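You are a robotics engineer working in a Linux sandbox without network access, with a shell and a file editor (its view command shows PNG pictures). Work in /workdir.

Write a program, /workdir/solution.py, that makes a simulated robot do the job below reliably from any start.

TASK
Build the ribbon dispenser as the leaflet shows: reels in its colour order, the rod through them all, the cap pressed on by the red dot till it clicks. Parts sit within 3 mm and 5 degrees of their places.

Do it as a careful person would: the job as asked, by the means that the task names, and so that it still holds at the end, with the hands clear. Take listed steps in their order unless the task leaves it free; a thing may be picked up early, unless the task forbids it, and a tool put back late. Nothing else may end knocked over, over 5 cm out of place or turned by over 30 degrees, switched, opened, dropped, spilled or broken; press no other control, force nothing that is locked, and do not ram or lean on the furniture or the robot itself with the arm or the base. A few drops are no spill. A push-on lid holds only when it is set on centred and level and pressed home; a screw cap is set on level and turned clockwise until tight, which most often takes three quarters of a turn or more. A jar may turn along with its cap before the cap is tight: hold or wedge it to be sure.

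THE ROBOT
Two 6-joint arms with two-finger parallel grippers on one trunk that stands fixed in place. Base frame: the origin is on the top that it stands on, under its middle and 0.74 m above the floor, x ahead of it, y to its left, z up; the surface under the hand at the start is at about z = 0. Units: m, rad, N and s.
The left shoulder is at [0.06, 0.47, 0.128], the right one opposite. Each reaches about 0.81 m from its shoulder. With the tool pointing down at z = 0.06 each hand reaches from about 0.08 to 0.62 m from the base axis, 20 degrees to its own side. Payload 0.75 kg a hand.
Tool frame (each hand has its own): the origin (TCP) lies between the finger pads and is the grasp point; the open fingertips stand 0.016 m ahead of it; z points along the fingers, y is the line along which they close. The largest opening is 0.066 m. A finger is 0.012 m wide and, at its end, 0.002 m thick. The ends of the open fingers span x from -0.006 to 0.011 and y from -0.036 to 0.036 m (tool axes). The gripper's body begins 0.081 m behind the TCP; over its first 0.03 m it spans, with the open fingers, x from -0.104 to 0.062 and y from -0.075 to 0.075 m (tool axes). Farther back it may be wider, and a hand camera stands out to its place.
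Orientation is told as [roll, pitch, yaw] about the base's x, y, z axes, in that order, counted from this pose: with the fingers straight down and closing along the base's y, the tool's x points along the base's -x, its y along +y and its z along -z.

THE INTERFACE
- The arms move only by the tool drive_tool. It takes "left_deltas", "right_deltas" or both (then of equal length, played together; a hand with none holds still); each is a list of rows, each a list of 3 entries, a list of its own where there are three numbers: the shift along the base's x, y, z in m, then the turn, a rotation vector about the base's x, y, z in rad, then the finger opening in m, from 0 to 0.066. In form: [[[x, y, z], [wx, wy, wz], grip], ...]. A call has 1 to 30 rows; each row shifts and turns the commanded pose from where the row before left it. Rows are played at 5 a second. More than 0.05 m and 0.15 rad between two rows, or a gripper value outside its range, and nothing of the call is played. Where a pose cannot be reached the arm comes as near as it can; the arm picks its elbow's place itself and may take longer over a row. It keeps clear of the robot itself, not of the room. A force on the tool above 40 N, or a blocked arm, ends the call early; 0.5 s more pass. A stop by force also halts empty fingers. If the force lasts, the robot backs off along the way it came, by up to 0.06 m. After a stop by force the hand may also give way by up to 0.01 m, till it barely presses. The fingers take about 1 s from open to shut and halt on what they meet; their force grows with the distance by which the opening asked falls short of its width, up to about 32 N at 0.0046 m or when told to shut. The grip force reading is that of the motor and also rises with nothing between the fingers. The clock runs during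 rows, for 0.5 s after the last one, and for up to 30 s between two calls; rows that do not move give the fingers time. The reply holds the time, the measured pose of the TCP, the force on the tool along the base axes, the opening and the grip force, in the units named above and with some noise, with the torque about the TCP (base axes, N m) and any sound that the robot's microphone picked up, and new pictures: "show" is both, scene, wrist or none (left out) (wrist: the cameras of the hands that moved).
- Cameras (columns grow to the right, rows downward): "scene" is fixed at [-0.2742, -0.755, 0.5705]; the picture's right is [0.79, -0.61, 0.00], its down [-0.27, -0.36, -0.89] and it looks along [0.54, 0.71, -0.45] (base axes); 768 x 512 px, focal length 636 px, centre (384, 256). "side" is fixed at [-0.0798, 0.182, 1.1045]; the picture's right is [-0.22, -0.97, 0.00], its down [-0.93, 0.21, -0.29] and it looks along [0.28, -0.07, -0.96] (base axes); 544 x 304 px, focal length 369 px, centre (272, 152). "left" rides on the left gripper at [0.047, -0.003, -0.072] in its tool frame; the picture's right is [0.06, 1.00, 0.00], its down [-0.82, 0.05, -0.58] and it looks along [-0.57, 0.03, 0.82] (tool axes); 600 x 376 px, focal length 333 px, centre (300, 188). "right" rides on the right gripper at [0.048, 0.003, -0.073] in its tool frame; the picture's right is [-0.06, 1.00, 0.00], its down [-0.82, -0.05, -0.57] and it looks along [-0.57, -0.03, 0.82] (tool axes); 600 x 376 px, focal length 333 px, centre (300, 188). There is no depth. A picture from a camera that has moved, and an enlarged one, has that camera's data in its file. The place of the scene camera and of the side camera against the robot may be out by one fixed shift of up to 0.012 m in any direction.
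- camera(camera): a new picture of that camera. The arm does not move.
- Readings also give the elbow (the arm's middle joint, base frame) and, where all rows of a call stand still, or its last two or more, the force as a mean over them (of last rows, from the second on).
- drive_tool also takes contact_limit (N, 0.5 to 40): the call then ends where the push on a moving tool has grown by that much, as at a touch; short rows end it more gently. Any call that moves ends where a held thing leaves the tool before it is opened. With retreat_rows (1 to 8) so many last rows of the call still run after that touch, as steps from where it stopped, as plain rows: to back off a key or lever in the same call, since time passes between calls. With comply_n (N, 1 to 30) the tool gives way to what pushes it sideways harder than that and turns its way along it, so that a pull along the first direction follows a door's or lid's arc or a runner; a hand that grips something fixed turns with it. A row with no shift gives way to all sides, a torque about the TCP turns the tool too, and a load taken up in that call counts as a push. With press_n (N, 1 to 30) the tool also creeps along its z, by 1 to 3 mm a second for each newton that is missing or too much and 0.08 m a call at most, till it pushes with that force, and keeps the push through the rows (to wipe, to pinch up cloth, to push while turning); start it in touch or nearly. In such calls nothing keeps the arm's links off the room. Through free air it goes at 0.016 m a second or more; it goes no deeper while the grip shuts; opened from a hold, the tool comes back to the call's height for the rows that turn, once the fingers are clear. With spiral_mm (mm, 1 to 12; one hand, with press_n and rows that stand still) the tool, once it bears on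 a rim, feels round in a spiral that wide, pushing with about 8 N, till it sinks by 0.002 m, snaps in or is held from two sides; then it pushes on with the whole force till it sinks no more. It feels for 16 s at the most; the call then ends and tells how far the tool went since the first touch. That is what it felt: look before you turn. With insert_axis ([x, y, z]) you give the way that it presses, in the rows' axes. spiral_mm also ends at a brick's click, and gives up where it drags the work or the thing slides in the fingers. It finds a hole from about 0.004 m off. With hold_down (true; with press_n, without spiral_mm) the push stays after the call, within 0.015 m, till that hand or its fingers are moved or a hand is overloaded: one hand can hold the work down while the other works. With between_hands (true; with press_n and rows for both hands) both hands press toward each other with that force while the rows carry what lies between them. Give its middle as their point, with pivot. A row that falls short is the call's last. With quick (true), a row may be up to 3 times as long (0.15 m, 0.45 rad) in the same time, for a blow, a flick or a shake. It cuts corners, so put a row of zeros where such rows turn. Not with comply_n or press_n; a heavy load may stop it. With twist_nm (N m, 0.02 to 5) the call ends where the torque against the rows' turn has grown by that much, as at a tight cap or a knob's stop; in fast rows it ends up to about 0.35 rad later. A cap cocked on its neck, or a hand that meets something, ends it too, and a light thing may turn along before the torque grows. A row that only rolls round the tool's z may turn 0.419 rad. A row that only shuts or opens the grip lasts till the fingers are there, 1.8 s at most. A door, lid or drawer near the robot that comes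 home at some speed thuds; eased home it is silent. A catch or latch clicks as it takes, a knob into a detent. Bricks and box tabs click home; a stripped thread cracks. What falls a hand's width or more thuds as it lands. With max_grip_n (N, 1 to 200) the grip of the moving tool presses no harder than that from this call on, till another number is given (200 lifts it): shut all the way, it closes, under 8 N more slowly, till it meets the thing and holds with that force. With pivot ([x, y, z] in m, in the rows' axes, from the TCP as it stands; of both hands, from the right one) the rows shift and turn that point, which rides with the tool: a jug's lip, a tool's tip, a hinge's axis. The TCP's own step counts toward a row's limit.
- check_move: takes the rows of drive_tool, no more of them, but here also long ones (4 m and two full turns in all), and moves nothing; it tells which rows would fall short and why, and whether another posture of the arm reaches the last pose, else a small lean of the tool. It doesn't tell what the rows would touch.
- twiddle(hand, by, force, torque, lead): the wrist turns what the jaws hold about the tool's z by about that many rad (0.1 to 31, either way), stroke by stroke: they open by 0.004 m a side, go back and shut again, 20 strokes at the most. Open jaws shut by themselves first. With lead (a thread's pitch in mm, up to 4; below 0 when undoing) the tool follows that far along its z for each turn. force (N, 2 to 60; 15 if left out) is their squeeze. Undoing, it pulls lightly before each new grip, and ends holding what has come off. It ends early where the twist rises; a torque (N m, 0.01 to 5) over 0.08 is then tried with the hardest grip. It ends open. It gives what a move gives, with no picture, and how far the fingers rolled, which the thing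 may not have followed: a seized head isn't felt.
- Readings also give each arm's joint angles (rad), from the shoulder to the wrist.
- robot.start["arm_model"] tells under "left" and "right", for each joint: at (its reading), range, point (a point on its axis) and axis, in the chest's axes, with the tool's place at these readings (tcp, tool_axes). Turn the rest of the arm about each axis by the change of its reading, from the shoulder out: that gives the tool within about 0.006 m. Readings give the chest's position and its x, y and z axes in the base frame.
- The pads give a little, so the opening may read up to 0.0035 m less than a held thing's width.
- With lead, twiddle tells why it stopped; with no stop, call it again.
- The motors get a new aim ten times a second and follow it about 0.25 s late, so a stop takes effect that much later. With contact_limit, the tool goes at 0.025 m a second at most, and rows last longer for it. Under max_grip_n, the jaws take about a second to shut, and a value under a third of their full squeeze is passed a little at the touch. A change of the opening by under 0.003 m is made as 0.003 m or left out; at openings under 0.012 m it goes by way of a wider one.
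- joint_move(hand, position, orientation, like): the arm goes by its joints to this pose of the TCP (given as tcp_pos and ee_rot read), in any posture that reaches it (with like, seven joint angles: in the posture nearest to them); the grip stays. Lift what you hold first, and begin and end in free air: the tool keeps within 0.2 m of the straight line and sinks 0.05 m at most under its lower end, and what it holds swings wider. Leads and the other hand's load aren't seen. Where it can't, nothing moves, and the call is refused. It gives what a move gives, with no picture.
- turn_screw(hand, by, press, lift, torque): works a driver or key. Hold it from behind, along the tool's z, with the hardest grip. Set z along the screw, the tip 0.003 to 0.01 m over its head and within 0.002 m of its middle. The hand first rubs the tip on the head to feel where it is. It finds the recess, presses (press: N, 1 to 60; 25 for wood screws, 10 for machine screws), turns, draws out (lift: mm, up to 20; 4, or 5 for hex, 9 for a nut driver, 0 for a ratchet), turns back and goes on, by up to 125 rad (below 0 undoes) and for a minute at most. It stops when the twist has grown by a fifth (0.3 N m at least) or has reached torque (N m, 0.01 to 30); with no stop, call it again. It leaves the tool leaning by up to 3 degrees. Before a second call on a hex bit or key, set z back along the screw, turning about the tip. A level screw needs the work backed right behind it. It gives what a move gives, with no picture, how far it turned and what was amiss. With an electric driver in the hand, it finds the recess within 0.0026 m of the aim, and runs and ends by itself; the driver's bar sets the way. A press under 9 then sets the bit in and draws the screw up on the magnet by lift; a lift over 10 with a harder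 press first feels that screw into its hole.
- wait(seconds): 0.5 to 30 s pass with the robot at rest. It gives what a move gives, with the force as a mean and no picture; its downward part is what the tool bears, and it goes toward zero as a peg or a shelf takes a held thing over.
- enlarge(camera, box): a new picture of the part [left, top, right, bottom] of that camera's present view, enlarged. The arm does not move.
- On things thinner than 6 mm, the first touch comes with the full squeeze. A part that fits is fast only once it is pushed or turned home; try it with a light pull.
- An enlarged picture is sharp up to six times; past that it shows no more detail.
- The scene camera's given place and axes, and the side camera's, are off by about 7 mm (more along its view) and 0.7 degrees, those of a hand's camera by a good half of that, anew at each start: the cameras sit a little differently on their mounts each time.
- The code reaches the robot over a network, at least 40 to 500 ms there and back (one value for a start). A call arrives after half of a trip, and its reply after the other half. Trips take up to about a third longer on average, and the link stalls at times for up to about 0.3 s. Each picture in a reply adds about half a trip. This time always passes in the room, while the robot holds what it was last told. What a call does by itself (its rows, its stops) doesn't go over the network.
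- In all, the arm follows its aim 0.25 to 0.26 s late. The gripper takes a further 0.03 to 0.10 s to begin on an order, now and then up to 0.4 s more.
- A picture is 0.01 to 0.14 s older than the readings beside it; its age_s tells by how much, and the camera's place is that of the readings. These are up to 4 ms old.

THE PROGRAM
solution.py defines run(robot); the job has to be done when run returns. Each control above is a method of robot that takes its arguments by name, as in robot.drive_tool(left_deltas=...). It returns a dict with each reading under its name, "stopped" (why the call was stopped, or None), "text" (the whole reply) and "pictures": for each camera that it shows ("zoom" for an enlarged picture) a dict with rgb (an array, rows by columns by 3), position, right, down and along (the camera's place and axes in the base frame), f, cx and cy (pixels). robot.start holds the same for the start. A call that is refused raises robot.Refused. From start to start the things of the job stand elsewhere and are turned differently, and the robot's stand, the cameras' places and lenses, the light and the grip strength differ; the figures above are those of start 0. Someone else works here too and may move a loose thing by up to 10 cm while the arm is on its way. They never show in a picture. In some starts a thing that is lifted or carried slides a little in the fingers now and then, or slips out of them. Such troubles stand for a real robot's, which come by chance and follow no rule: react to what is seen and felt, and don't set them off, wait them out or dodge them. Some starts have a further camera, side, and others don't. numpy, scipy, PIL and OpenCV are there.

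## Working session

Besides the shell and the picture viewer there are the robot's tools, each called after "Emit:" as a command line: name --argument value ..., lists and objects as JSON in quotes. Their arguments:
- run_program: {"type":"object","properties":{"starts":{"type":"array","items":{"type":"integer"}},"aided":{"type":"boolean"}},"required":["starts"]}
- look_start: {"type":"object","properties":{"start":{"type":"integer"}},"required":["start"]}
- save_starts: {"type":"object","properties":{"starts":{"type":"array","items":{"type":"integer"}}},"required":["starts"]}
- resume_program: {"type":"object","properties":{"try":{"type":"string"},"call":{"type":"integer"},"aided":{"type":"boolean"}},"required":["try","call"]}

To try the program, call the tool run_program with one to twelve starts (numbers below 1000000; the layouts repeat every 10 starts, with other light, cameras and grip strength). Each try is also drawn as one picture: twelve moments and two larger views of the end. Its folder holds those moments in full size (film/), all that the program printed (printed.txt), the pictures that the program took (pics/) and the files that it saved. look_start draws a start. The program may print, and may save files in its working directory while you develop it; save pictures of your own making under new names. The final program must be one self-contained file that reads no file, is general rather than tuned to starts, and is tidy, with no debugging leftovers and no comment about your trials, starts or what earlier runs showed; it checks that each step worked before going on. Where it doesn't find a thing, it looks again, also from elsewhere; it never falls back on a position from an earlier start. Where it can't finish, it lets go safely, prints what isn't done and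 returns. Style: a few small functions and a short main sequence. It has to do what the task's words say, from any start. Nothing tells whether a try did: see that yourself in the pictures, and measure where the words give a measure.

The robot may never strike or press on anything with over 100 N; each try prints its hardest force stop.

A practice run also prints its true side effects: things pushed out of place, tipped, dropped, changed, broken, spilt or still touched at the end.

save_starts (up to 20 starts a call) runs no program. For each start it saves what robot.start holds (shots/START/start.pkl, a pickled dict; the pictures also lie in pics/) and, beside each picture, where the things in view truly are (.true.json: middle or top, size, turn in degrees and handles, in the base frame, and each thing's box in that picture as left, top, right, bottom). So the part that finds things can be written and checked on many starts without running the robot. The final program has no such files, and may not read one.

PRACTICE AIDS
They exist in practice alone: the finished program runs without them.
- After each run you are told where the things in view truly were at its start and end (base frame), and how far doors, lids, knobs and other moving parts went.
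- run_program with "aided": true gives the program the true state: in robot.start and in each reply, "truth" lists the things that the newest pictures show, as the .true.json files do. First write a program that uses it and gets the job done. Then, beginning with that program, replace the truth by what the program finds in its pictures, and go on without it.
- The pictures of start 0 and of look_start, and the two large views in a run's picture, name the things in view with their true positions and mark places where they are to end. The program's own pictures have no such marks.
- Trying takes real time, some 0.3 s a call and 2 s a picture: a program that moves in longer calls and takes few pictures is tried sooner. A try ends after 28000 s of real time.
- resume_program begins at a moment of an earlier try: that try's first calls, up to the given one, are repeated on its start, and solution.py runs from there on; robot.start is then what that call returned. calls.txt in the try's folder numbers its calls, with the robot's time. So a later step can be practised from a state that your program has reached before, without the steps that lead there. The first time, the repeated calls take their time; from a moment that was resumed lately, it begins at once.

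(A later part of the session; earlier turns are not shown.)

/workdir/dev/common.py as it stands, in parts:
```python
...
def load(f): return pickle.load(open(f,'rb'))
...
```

```bash
cd /workdir; sed -n 800,1100p solution.py
```

```text
def tool_pose(place, yaw=0.0, lean=0.0):
    """Fingers down, leaning away from the camera; at yaw 0 the camera looks along x."""
    return pose(place) @ turn(Z, yaw + 180) @ turn(X, 180) @ turn(Y, -lean)


def hold_pose(arm, place, lean):
    """The tool on a part: the fingers close across the rod's line, and the camera is on the arm's own side."""
    return tool_pose(place, 180 if arm.side == "right" else 0, lean)


def lookout(arm, x, y, lean):
    """A pose high on the arm's own side, from which its camera looks down and toward the other side."""
    side = 1 if arm.side == "left" else -1
    return tool_pose((x, side * y, 290), -90 * side, lean)


def raised(at, height=135):
    return shift(z=max(0, height - at[2, 3])) @ at


def eased(arm, at):
    """The pose itself or, if that would stretch the arm out, the same one leaning toward the shoulder."""
    for goal in (at @ turn(Y, -lean) for lean in (0, 8, 16, 24)):
        with suppress(Trouble):
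            if np.all(arm.path([goal])[-1] > BENT):
                return goal
    return at


def travel(arm, goal, height=170):
    """Go up, across (high enough for a part that slides down in the fingers) and down; or straight, if it is close."""
    if gap(arm.at, goal)[0] > 25:
        corners = [arm.at, goal] if arm.at[2, 3] < height else [goal]
        arm.move(*(eased(arm, raised(corner, height)) for corner in corners))
    arm.settle(eased(arm, goal), within=2.5)


def park(arm):
    if gap(arm.at, lookout(arm, 250, 440, 0))[0] > 40:
        travel(arm, lookout(arm, 250, 440, 0))


# ---------------------------------------------------------------- looking for things

MIDDLE, OUTER, INNER, NEAR = (180, 260, -10), (240, 380, -22), (240, 250, -22), (70, 270, -22)
LOOKOUTS = [MIDDLE, INNER, NEAR, OUTER, (290, 200, -12), (110, 160, -15)]
POSTS = {"right": ((-110, 10), 210, 205, (210, 204, 197, 190)), "left": ((-45, -39), 200, 170, (45, 35, 25, 15, 5, -5))}
MAST = (-50, 0)
RESTS = {ROD: (ROD_REST, shift(-85.5, 0, 24)), BAR: (BOARD, shift(65, 0, 24))}
TUMBLES = {CHEEK: (10, 6, 5, 0, 10, 8), REEL: (12, 6, 3, 0, 6, 12), ROD: (8, 8, 0, 0, 0, 6), BAR: (8, 8, 0, 0, 0, 6)}


def mount_camera(arm, view):
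    """Find where the camera sits on the hand, from the open fingers in its picture."""
    shape, slack = finger_shape(arm.opening), (4, 4, 5, 0.4, 0.4, 0.4)
    guesses = around(arm.at, (-7, 0, 7), (-7, 0, 7), (-16, -8, 0, 8, 16), frame=view.pose)
    fingers = max((fitted([view], shape, guess, (), slack, (24, 16, 10, 5, 3)) for guess in guesses), key=merit)
    if fingers.match > 0.85:
        arm.eye, arm.mounted = inv(fingers.pose) @ view.pose, True
        view.pose = arm.at @ arm.eye


def find_base(bench, arm):
    """Find the base, then see it from two more sides, which also shows the errors of this arm."""
    bench.lost = True
    for place in LOOKOUTS:
        travel(arm, lookout(arm, *place))
        view = arm.look()
        if not arm.mounted:
            mount_camera(arm, view)
        covers = bench.covers(but=[BASE, *bench.placed()])
        base = search(view, BASE, "pale", 0, covers, (10, 10, 8, 4, 4, 8), bench.assembly())
        if arm.mounted and base and base.match > 0.8 and base.seen > 200:
            bench.learn(arm, base)
            for x, lean in ((170, 5), (110, 25)):
                travel(arm, bench.base @ hold_pose(arm, (x if arm is bench.right else -x, 10, 150), lean))
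                bench.sight(arm, slack=5)
            bench.lost = False
            return
    raise Trouble("the base is not found")


def on_rest(view, part, rest, covers):
    """The part, fitted where it would lie on this rest, either way round."""
    guesses = [rest.pose @ turn(Z, yaw) @ RESTS[part.shape][1] for yaw in (0, 180)]
    return max((fitted([view], part.shape, guess, covers, (3, 1.5, 0.3, 1, 0.2, 1)) for guess in guesses), key=merit)


def facing_right(at):
    return at @ turn(Z, 180) if at[1, 0] > 0 else at


def recognise(bench, view, part):
    """The pose of a loose part, if the picture shows it."""
    covers = bench.covers(but=[part])
    if part.shape in RESTS:
        rest = search(view, RESTS[part.shape][0], "dark", 0, covers)
        body = on_rest(view, part, rest, covers) if rest and rest.match > 0.8 else None
    else:
        body = search(view, part.shape, part.colour, part.heights[0], covers, solid=0.3 if part.shape is REEL else 0.68)
    if not body or body.match < 0.7 or body.seen < 25:
        return None
    return body.pose if part is bench.rod else facing_right(body.pose)


def find(bench, arm, part):
    """Look from one place after another for the part, and for others like it."""
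    first = NEAR if part in (bench.rod, bench.cap) else OUTER
    places = sorted(LOOKOUTS, key=lambda place: place != first)
    for _ in places:
        travel(arm, lookout(arm, *places[part.searches % len(places)]))
        part.searches += 1
        view = arm.look()
        for other in bench.parts:
            if other.shape is part.shape and bench.where(other) is None:
                other.pose = recognise(bench, view, other)
        if part.pose is not None:
            return
    raise Trouble(f"the {part.name} is not found")


def look_closely(bench, arm, part):
    """The pose of the loose part under the hand, or None if it is not there."""
    view, covers, steps, slack = arm.look(), bench.covers(but=[part]), (-10, -5, 0, 5, 10), (5, 5, 3, 1, 1, 4)
    if part is bench.rod:
        rest = best_fit([view], ROD_REST, around(part.pose @ inv(RESTS[ROD][1]), steps, steps), bench.covers(), slack)
        body = on_rest(view, part, rest, covers)
    else:
        yaws = (0, -30, 30, -60, 60, 90) if part is bench.cap else (0,)
        guesses = [guess for yaw in yaws for guess in around(facing_right(part.pose @ turn(Z, yaw)), steps, steps,
                                                             np.subtract(part.heights, part.pose[2, 3]))]
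        body = best_fit([view], part.shape, guesses, covers, slack)
    if body.match < 0.8 and part.shape in TUMBLES:
        rival = scatter_fit(view, part.shape, part.pose, covers, TUMBLES[part.shape])
        body = rival if rival.match > max(0.78, body.match + 0.15) else body
    mistaken = any(colour_evidence(view, colour, covers)[silhouette(view, [body])].sum() > 0
                   for colour in REEL_ORDER if part.shape is REEL and colour != part.colour)
    return body.pose if body.match > 0.7 and not mistaken else None


def post_helper(bench, arm):
    """Have this hand's camera watch from aside: the far end of a long part is hard to judge from the hand on it."""
    target, distance, height, yaws = POSTS[arm.side]
    for yaw in yaws if bench.helper is None else ():
        goal = bench.base @ shift(*target) @ turn(Z, yaw) @ tool_pose((-distance, 0, height), 0, 10)
        if np.linalg.norm(goal[:2, 3] - MAST) > 130 and arm.reaches(goal):
            travel(arm, goal)
            bench.helper = arm
            return


# ---------------------------------------------------------------- handling

NUDGES = [(0, 0), (0, 0), (0.7, 0), (-0.7, 0), (0, 0.7), (0, -0.7), (1.4, 0), (-1.4, 0)]


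def nearby(arm, at, margin):
    """The pose moved by this margin toward the shoulder, away from it, and toward the trunk."""
    outward = unit((at[:3, 3] - arm.pivots[0]) * [1, 1, 0])
    return [pose(margin * sense) @ at for sense in (-outward, outward, -X)]


def upright(tool, part):
    """Whether the hand and its camera stay clear of what stands round the fingers."""
    return -14 < np.degrees(np.arcsin(-tool[2, 0])) < (15 if part.shape is BAR else 37)


def choose_hold(bench, arm, part):
    """The tool's pose on the part and in the room, such that the arm reaches both the part and its seat."""
    for margin, (place, lean, roll) in itertools.product((10, 4, 0), part.holds):
        hold = hold_pose(arm, place, lean)
        grasp, seat = part.pose @ turn(X, roll) @ hold, bench.base @ part.seat
        ends = [end for at in (grasp, seat @ shift(*part.clear) @ hold, seat @ hold) for end in nearby(arm, at, margin)]
        above = grasp @ shift(z=-60)
        if upright(grasp, part) and arm.reaches(raised(above), above, grasp, raised(grasp), *ends):
            return hold, grasp
    part.pose = None
    raise Trouble(f"the {part.name} is out of reach")


def approach(bench, arm, part):
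    """Bring the open hand over the part, until a close look shows it where it was thought to be."""
    arm.grip = OPEN
    for _ in range(5):
        if part.pose is None:
            find(bench, arm, part)
        hold, grasp = choose_hold(bench, arm, part)
        travel(arm, grasp @ shift(z=-60))
        expected, part.pose = part.pose, look_closely(bench, arm, part)
        if part.pose is not None and np.all(np.less(gap(expected @ hold, part.pose @ hold), (8, 5))):
            return hold, part.pose @ inv(expected) @ grasp
    raise Trouble(f"the {part.name} is not where it was seen")


def grasp_at(arm, grasp, width):
    arm.grip, sag = min(OPEN, width + 20), arm.sag
    arm.settle(grasp @ shift(z=-40), within=1.5)
    arm.settle(grasp, pace=12)
    if gap(arm.at, grasp)[0] > 4:
        arm.sag = sag
        raise Trouble("the fingers met something")
    arm.fingers(0)
    if not width - 7 < arm.opening < width + 3:
        raise Trouble("the fingers did not get hold")


def pick(bench, arm, part):
    hold, grasp = approach(bench, arm, part)
    grasp_at(arm, grasp, part.width)
    part.hand, part.in_hand, part.taken = arm, inv(hold), (arm.joints, hold)
    arm.move(shift(z=55) @ arm.at, pace=8, free=False)


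def back_off(arm, opening):
    arm.fingers(opening)
    arm.move(eased(arm, arm.at @ shift(z=-60)), pace=15, free=False)
    arm.grip = OPEN


def let_go(bench, part, opening):
    arm = part.hand
    part.on_base, part.hand = inv(bench.base) @ bench.where(part), None
    back_off(arm, opening)


def put_back(part, along=0):
    """Set the held part down where it was taken from, or this far along its length from there."""
    arm, (joints, hold) = part.hand, part.taken
    aside = pose(along * part.pose[:3, 0])
    goal = shift(z=3) @ aside @ arm.tool(joints) @ pose(inv(hold)[:3, 3] - part.in_hand[:3, 3])
    travel(arm, shift(z=15) @ goal @ shift(z=-40))
    arm.settle(shift(z=15) @ goal)
    arm.move(goal, pace=5, free=False)
    part.hand, part.pose = None, aside @ part.pose
    back_off(arm, min(OPEN, part.width + 20))


def aim_for(bench, part, offset):
    """The tool's pose at which the held part has this pose, counted from its seat."""
    goal = bench.base @ part.seat @ offset @ inv(part.in_hand)
    if not upright(goal, part):
        raise Trouble(f"the {part.name} has turned too far in the fingers")
    pad = carry(inv(part.in_hand), PAD)
    if part.shape is REEL and np.any((pad[:, 2] < 4) & (pad[:, 0] * np.sign(part.clear[0]) < -12)):
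        raise Trouble(f"the {part.name} has slid so far that the fingers would catch the cheek")
    if part.shape is BAR and inv(part.in_hand)[2, 3] < 9:
        raise Trouble(f"the {part.name} has slid so far that the fingers would catch the reels")
    return goal


def bring(bench, arm, part):
    """Take the part, unless it is in the hand already, and hold it clear of its seat."""
    if not part.hand:
        pick(bench, arm, part)
    travel(arm, aim_for(bench, part, shift(*part.clear)))
    bench.watch(arm)


def line_up(bench, part, offset, within):
    """Bring the held part to this pose, counted from its seat, and correct by what the cameras see."""
    for _ in range(3):
        part.hand.settle(aim_for(bench, part, offset), within=within, pace=12)
        bench.watch(part.hand)
        miss = bench.off_seat(part) - twist(offset) / RADIANS
        if np.abs(miss).max() < 1.3 * within:
            return


def enter(bench, part, outward, mouth, depth, within, sway=0):
    """Start the held part into its hole, whose mouth it meets this far out from its seat.
    With a sway, it comes from one side and bears on a guide that stands at the other side of the hole."""
    arm = part.hand
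    for pitch, yaw in NUDGES:
        nudge = shift(-pitch) @ turn(Y, pitch) @ turn(Z, yaw)
        line_up(bench, part, pose((mouth + 3) * outward - sway * X) @ nudge, within)
        outs = (mouth + 2, mouth - depth) if sway else (mouth - depth,)
        arm.move(*(aim_for(bench, part, pose(out * outward + sway * X) @ nudge) for out in outs), pace=3, free=False)
        bench.watch(arm)
        if bench.off_seat(part)[:3] @ outward < mouth - 0.4 * depth:
            return
        arm.move(pose(bench.base[:3, :3] @ outward * 4) @ arm.at, free=False)
    raise Trouble(f"the {part.name} does not go in")


def lower(bench, part, height):
    """Push the held part down its hole until it is no higher than this above its seat."""
    for extra in (1.5, 2, 4, 6):
        if bench.off_seat(part)[2] > height:
            part.hand.move(aim_for(bench, part, shift(z=height - extra)), pace=3, free=False)


def slide(bench, rod, end, lift):
    """Push the rod on in short steps, a little high so that its tip stays low. If the base goes along, draw back."""
    for attempt, (pitch, yaw) in enumerate(NUDGES[1:5]):
        start = bench.off_seat(rod)[0] - 8 * (attempt > 0)
        for x in np.linspace(start, end, int(abs(end - start) / 15) + 2):
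            nudge = turn(Y, 0.3 * lift + pitch) @ turn(Z, yaw)
            rod.hand.move(aim_for(bench, rod, shift(x, 0, lift) @ nudge), pace=6)
            bench.watch(rod.hand)
            if bench.off_seat(rod)[0] < x - 5:
```

```bash
cd /workdir; sed -n 1100,1380p solution.py
```

```text
            if bench.off_seat(rod)[0] < x - 5:
                break
        else:
            return
    raise Trouble("the rod is stuck")


def check_seat(bench, arm, part, along=3.5):
    """Look at a part that was let go; if it is not in its place, it counts as loose again."""
    released = part.on_base
    for distance in (70, 45):
        part.on_base = part.seat
        travel(arm, bench.base @ part.seat @ inv(part.in_hand) @ shift(z=-distance))
        views = bench.watch(arm)
        guesses = [*around(bench.base @ part.seat, zs=(5, 10)), bench.base @ released]
        shown = bench.measure(part, views, guesses, np.maximum(part.play, 3 * np.eye(6)[2]))
        if shown and np.all(np.abs(bench.off_seat(part)) < (along, 2.5, 2.5, 4, 4, 4)):
            part.on_base = part.seat
            return
    part.pose, part.on_base = bench.where(part) if shown else None, None
    raise Trouble(f"the {part.name} is not in its place")


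# ---------------------------------------------------------------- the steps of the leaflet

def fit_cheek(bench, arm, cheek):
    if cheek.on_base is None:
        bring(bench, arm, cheek)
        line_up(bench, cheek, shift(cheek.clear[0], 0, 22), 2)
        enter(bench, cheek, Z, 10, 7, 0.7, sway=-cheek.clear[0] / 2)
        lower(bench, cheek, 0.5)
        let_go(bench, cheek, OPEN)
    check_seat(bench, arm, cheek)


def set_reel(bench, arm, reel):
    if reel.on_base is None:
        bring(bench, arm, reel)
        line_up(bench, reel, shift(reel.clear[0] / 2, 0, 22), 2)
        enter(bench, reel, Z, 8, 7, 0.9)
        lower(bench, reel, 0.5)
        let_go(bench, reel, OPEN)
    check_seat(bench, arm, reel)


def start_rod(bench, arm, rod):
    """Thread the rod, held by its shaft, until the fingers are close to the cheek."""
    if rod.on_base is None:
        if not rod.hand:
            pick(bench, arm, rod)
        post_helper(bench, bench.other(arm))
        travel(arm, aim_for(bench, rod, shift(rod.clear[0], 0, 45)), height=100)
        bench.watch(arm)
        line_up(bench, rod, shift(*rod.clear), 1.5)
        enter(bench, rod, -X, 187, 9, 0.9)
        slide(bench, rod, -14 - inv(rod.in_hand)[0, 3], 4)
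        let_go(bench, rod, 30)


def hold_knob(bench, arm, rod):
    """Take the rod by its knob, whose weight tips it about the near cheek's hole until the far cheek holds it."""
    out, hold = bench.off_seat(rod)[0], hold_pose(arm, KNOB_HOLD, 20)
    rests = [rod.seat @ shift(z=-1) @ turn(Y, -tip) @ shift(out) for tip in ((2.5, 0, 4.5) if out < -27 else (0,))]
    rod.on_base = rests[0]
    post_helper(bench, bench.other(arm))
    travel(arm, bench.where(rod) @ hold @ shift(z=-50), height=100)
    views = bench.watch(arm)
    guesses = [guess for rest in rests for guess in around(bench.base @ rest, range(-18, 19, 6))]
    if not bench.measure(rod, views, guesses, (3, 1, 0.3, 1, 0.15, 0.7)):
        raise Trouble("the rod is not where it was left")
    grasp_at(arm, bench.where(rod) @ hold, 22)
    rod.hand, rod.in_hand, rod.on_base = arm, inv(arm.at) @ bench.where(rod), None


def push_rod(bench, arm, rod):
    """Push the rod by its knob through the far cheek, and keep hold of it."""
    if not rod.hand:
        hold_knob(bench, arm, rod)
    if bench.off_seat(rod)[0] < -23:
        slide(bench, rod, -33, 1)
        enter(bench, rod, -X, 27, 9, 1)
    slide(bench, rod, -0.5, 0)
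    bench.helper = None


def squeeze(bench, limit):
    """Both hands bear toward each other along the rod, until the cap clicks or the push has grown to the limit.
    The last of the way is left to the hand that feels less of its own friction."""
    lines, senses = {bench.left: bench.left.at, bench.right: bench.right.at}, {bench.left: 1, bench.right: -1}
    pushing = list(lines)
    with suppress(Trouble):
        for _ in range(60):
            loads, plans = {arm: np.linalg.norm(arm.force) for arm in pushing}, {}
            pushing = pushing if max(loads.values()) < 22 else [min(loads, key=loads.get)]
            if bench.right.clicked or min(loads.values()) > limit:
                break
            for arm, line in lines.items():
                axis, stray = np.r_[senses[arm] * bench.base[:3, 0], 0, 0, 0], way(arm.at, line)
                step = 1.4 * (arm in pushing) * axis + 0.6 * (stray - (stray @ axis) * axis)
                plans[arm] = [arm.aim + np.linalg.solve(arm.chain(arm.joints)[1], step)] * 2
            play(plans)
    play({arm: [arm.aim + share * (arm.joints + arm.sag - arm.aim) for share in (0.3, 0.6, 1, 1)] for arm in lines})


def set_on_cap(bench, arm, cap):
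    """Push the cap onto the rod, against the hand that holds the knob, as hard as the two grips hold."""
    if not bench.rod.hand:
        push_rod(bench, bench.left, bench.rod)
    arm.clicked = False
    bring(bench, arm, cap)
    enter(bench, cap, X, 14.5, 7.5, 0.8)
    squeeze(bench, 24)


def back_up(bench, arm, x):
    """Set the tips of the shut fingers on the rod's line, this far along it."""
    for lean in (30, 35, 25, 20):
        tips = AXIS @ hold_pose(arm, (x, 0, -2), lean) @ shift(2.4, 0, -16)
        if arm.reaches(bench.base @ tips @ shift(z=-50), bench.base @ tips):
            break
    travel(arm, bench.base @ tips @ shift(z=-50), height=100)
    bench.watch(arm)
    arm.fingers(0)
    arm.settle(bench.base @ tips, pace=10)


def press_cap(bench, arm, cap):
    """A cap that is too stiff for the grips is pressed home between the fingertips."""
    if cap.on_base is None and not (cap.hand and arm.clicked):
        set_on_cap(bench, arm, cap)
    for part in (part for part in (cap, bench.rod) if part.hand):
        let_go(bench, part, 40)
    bench.rod.on_base = bench.rod.seat
    if not arm.clicked:
        check_seat(bench, arm, cap, along=9)
        back_up(bench, bench.left, -119)
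        back_up(bench, bench.right, 123)
        squeeze(bench, 40)
        for hand in (bench.right, bench.left):
            back_off(hand, 0)
    if not arm.clicked:
        raise Trouble("the cap did not click")
    check_seat(bench, arm, cap)


def peg_bar(bench, arm, bar):
    """Lower the held bar until both pegs are in its holes. If one is not, level the bar and try a little aside."""
    for x, y in NUDGES:
        aside = shift(0.3 + x, y - 0.3)
        line_up(bench, bar, aside @ shift(z=17), 0.8)
        arm.move(aim_for(bench, bar, aside @ shift(z=7.5)), pace=3, free=False)
        if bench.off_seat(bar)[2] < 11.5:
            lower(bench, bar, 8)
        bench.watch(arm)
        if carry(untwist(bench.off_seat(bar) * RADIANS), (-65 * X, 65 * X))[:, 2].max() < 10.5:
            return
        arm.move(aim_for(bench, bar, aside @ shift(z=15)), pace=3, free=False)
    raise Trouble("the guide bar does not go onto its pegs")


def sway_down(bench, arm, bar):
    """One end of the bar stands on its peg: sway that end loosely between the fingertips, so that it drops."""
    x = -40 * np.sign(bench.off_seat(bar)[4])
    tips = bench.base @ bar.seat @ hold_pose(arm, (x, 0, 29), 5)
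    arm.grip = 27
    travel(arm, tips @ shift(z=-15), height=100)
    arm.settle(tips, pace=5)
    arm.fingers(20)
    arm.move(tips @ shift(y=4), tips @ shift(y=-4), tips, pace=1, free=False)
    bar.on_base = bar.seat
    back_off(arm, 24)


def lay_bar(bench, arm, bar):
    """The reels leave no room for the fingers further down, so the bar slides the last of the way by itself."""
    post_helper(bench, bench.other(arm))
    if not bar.hand and bar.pose is not None and np.all(np.abs(bench.off_seat(bar)[:3]) < (5, 5, 11)):
        sway_down(bench, arm, bar)
    elif bar.on_base is None:
        if not bar.hand:
            pick(bench, arm, bar)
        if arm.opening > bar.width + 0.3:
            put_back(bar, along=-90)
            raise Trouble("the guide bar was gripped askew, and now lies where the hand can stand upright")
        bring(bench, arm, bar)
        peg_bar(bench, arm, bar)
        let_go(bench, bar, 21)
    check_seat(bench, arm, bar)


# ---------------------------------------------------------------- carrying on after trouble

def withdraw(bench, part):
    """Draw the held part back along the line of its seat, if it is on that line."""
    offset, outward = bench.off_seat(part)[:3], unit(np.array(part.clear))
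    left = (part.clear - offset) @ outward
    if left > 0 and np.linalg.norm(np.cross(offset, outward)) < 15:
        goal = pose(bench.base[:3, :3] @ outward * left) @ part.hand.at
        part.hand.move(eased(part.hand, goal), pace=8, free=False)


def recover(bench, arm, part):
    """Stop pushing, and get the hand and what it holds clear."""
    for hand in (bench.left, bench.right):
        hand.relax()
    for held in (held for held in bench.parts if held.hand and held.hand.opening < 2.5):
        last = bench.where(held)
        held.on_base = inv(bench.base) @ last if bench.threaded(held) else None
        held.hand, held.pose = None, shift(*last[:2, 3], held.heights[0]) @ turn(Z, heading(last))
    if not part.hand:
        if arm.at[2, 3] < 100:
            back_off(arm, min(OPEN, max(arm.opening, part.width) + 10))
    elif part is bench.rod and inv(part.in_hand)[0, 3] < 0:
        let_go(bench, part, 40)
    elif not (part is bench.cap and arm.clicked):
        withdraw(bench, part)
        if part.shape in (REEL, CAP, BAR):
            put_back(part)


def make_room(bench, arm):
    other = bench.other(arm)
    if other is not bench.helper and not bench.threaded(bench.held(other)):
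        park(other)


def prepare(bench, arm):
    """Know where the base is (an empty hand has to look for it), and get the idle hand out of the way."""
    if bench.lost or not arm.mounted:
        bench.helper, finder = None, bench.other(arm) if bench.held(arm) else arm
        make_room(bench, finder)
        find_base(bench, finder)
    make_room(bench, arm)


def persist(bench, step, arm, part):
    """Do one step; after trouble, get clear and try again. Tells whether it is done."""
    for attempt in range(5):
        try:
            if attempt:
                recover(bench, arm, part)
            prepare(bench, arm)
            step(bench, arm, part)
            return True
        except Trouble as trouble:
            print(f"Trouble with the {part.name}: {trouble}")
    return False


def clear_away(bench):
    """Set down what is still held, and take both hands out of the way."""
    for part in (part for part in bench.parts[::-1] if part.hand):
        with suppress(Trouble):
            recover(bench, part.hand, part)
            if part.hand and (part is bench.cap or bench.threaded(part)):
                let_go(bench, part, 40)
            elif part.hand:
                put_back(part)
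    for arm in (bench.left, bench.right):
        with suppress(Trouble):
            if arm.at[2, 3] < 100:
                back_off(arm, min(OPEN, arm.opening + 20))
        with suppress(Trouble):
            park(arm)


def run(robot):
    bench = Bench(robot)
    left, right = bench.left, bench.right
    steps = [*((fit_cheek, right, cheek) for cheek in bench.cheeks),
             *((set_reel, left, reel) for reel in bench.reels[::-1]),
             (start_rod, left, bench.rod), (push_rod, left, bench.rod),
             (press_cap, right, bench.cap), (lay_bar, right, bench.bar)]
    while steps and persist(bench, *steps[0]):
        steps.pop(0)
    clear_away(bench)
    print("Not done: " + ", ".join(dict.fromkeys(part.name for _, _, part in steps)) if steps else "Done.")
```

```bash
cd /workdir; ls runs/056_start8000/film | head -20; ls runs/056_start8000/pics | head -5; ls runs/056_start8000/pics | wc -l; cat dev/endnum.py; ls shots | tr '\n' ' '
```

```text
00_0s.png
01_32s.png
02_67s.png
03_92s.png
04_136s.png
05_172s.png
06_243s.png
07_303s.png
08_426s.png
09_529s.png
10_688s.png
11_727s.png
000_left.json
000_left.png
000_right.json
000_right.png
000_scene.json
196
import numpy as np,sys
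# base x y yaw | cheek cheek red yellow green blue bar rod cap (x y each)
seats=None
for l in sys.stdin:
    v=l.split(); name=v[0]; v=np.array(v[1:],float); P=v[3:].reshape(-1,2)-v[:2]
    d=P[1]-P[0]; a=np.radians(v[2]); e=np.array([np.cos(a),np.sin(a)]); 
    e2=d/np.linalg.norm(d)*np.sign(d@e); e=(e+e2)/np.linalg.norm(e+e2)
    L=np.c_[P@e,P@[-e[1],e[0]]]
    S=np.array([(80*np.sign(L[0,0]),10),(80*np.sign(L[1,0]),10),(-60,10),(-20,10),(20,10),(60,10),(0,-39),(-5.5,10),(99,10)])
    print(name,np.linalg.norm(L-S,axis=1).round(1), 'x',(L-S)[:,0].round(1))
0 1 10 104 11 12 13 14 15 16 17 18 19 2 200 201 202 203 204 205 206 207 208 209 210 211 212 213 214 215 216 217 218 219 3 4 5 6 7 8 9 
```

Emit:
save_starts --starts '[31000,32111,33222,34333,35444,36555,37666,38777,39888,40999,512340,987653]'

```text
shots/31000: start.pkl, pics/000_scene.true.json, pics/000_right.true.json, pics/000_left.true.json, pics/000_side.true.json
shots/32111: start.pkl, pics/000_scene.true.json, pics/000_right.true.json, pics/000_left.true.json, pics/000_side.true.json
shots/33222: start.pkl, pics/000_scene.true.json, pics/000_right.true.json, pics/000_left.true.json, pics/000_side.true.json
shots/34333: start.pkl, pics/000_scene.true.json, pics/000_right.true.json, pics/000_left.true.json, pics/000_side.true.json
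shots/35444: start.pkl, pics/000_scene.true.json, pics/000_right.true.json, pics/000_left.true.json, pics/000_side.true.json
shots/36555: start.pkl, pics/000_scene.true.json, pics/000_right.true.json, pics/000_left.true.json, pics/000_side.true.json
shots/37666: start.pkl, pics/000_scene.true.json, pics/000_right.true.json, pics/000_left.true.json, pics/000_side.true.json
shots/38777: start.pkl, pics/000_scene.true.json, pics/000_right.true.json, pics/000_left.true.json, pics/000_side.true.json
shots/39888: start.pkl, pics/000_scene.true.json, pics/000_right.true.json, pics/000_left.true.json, pics/000_side.true.json
shots/40999: start.pkl, pics/000_scene.true.json, pics/000_right.true.json, pics/000_left.true.json, pics/000_side.true.json
shots/512340: start.pkl, pics/000_scene.true.json, pics/000_right.true.json, pics/000_left.true.json, pics/000_side.true.json
shots/987653: start.pkl, pics/000_scene.true.json, pics/000_right.true.json, pics/000_left.true.json, pics/000_side.true.json
```

```bash
cd /workdir; cat shots/31000/pics/000_scene.true.json | head -c 1500; echo; cat > /tmp/leaf.py <<'E'
import json,cv2,numpy as np
S=[31000, 32111, 33222, 34333, 35444, 36555, 37666, 38777, 39888, 40999, 512340, 987653]
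tiles=[]
for s in S:
    im=cv2.imread(f'shots/{s}/pics/000_scene.png')
    j=json.load(open(f'shots/{s}/pics/000_scene.json'))
    p=np.array([0.36,0.0,0.11])-np.array(j['position'])
    u=j['f']*(p@j['right'])/(p@j['along'])+j['cx']; v=j['f']*(p@j['down'])/(p@j['along'])+j['cy']
    x0=int(np.clip(u-130,0,768-260)); y0=int(np.clip(v-100,0,512-200))
    t=cv2.resize(im[y0:y0+200,x0:x0+260],None,fx=2,fy=2,interpolation=cv2.INTER_CUBIC)
    cv2.putText(t,str(s),(5,20),0,0.7,(0,255,255),2); tiles.append(t)
cv2.imwrite('dev/m1.png',np.vstack([np.hstack(tiles[i:i+3]) for i in range(0,12,3)]))
E
python3 /tmp/leaf.py
```

```text
{"time_s": 0.0, "things": [{"name": "dispenser base", "centre": [0.202, 0.037, 0.018], "size": [0.2, 0.1, 0.035], "yaw": -94.0, "tilt": 0, "foot_top_z": [0.0, 0.035], "box": [296, 272, 383, 325]}, {"name": "dispenser cheek", "centre": [0.211, -0.124, 0.043], "size": [0.012, 0.056, 0.069], "yaw": -104.0, "tilt": 0, "foot_top_z": [0.008, 0.077], "box": [382, 290, 412, 324]}, {"name": "dispenser cheek", "centre": [0.196, -0.182, 0.043], "size": [0.012, 0.056, 0.069], "yaw": -104.0, "tilt": 0, "foot_top_z": [0.008, 0.077], "box": [396, 302, 427, 338]}, {"name": "red satin reel", "centre": [0.249, 0.284, 0.038], "size": [0.024, 0.056, 0.056], "yaw": -61.0, "tilt": 0, "foot_top_z": [0.01, 0.066], "box": [285, 232, 306, 258]}, {"name": "yellow satin reel", "centre": [0.19, 0.389, 0.038], "size": [0.024, 0.056, 0.056], "yaw": -61.0, "tilt": 0, "foot_top_z": [0.01, 0.066], "box": [243, 226, 261, 251]}, {"name": "green satin reel", "centre": [0.278, 0.232, 0.038], "size": [0.024, 0.056, 0.056], "yaw": -61.0, "tilt": 0, "foot_top_z": [0.01, 0.066], "box": [308, 236, 329, 262]}, {"name": "blue satin reel", "centre": [0.219, 0.336, 0.038], "size": [0.024, 0.056, 0.056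], "yaw": -61.0, "tilt": 0, "foot_top_z": [0.01, 0.066], "box": [262, 229, 283, 254]}, {"name": "guide bar", "centre": [0.171, -0.279, 0.024], "size": [0.156, 0.018, 0.012], "yaw": -104.0, "tilt": 0, "foot_top_z": [0.018, 0.03], "box": [412, 333, 445, 371]}, {"name": "reel rod", "centre": [0.029, 0.167, 0.024], "size": [0.022
```

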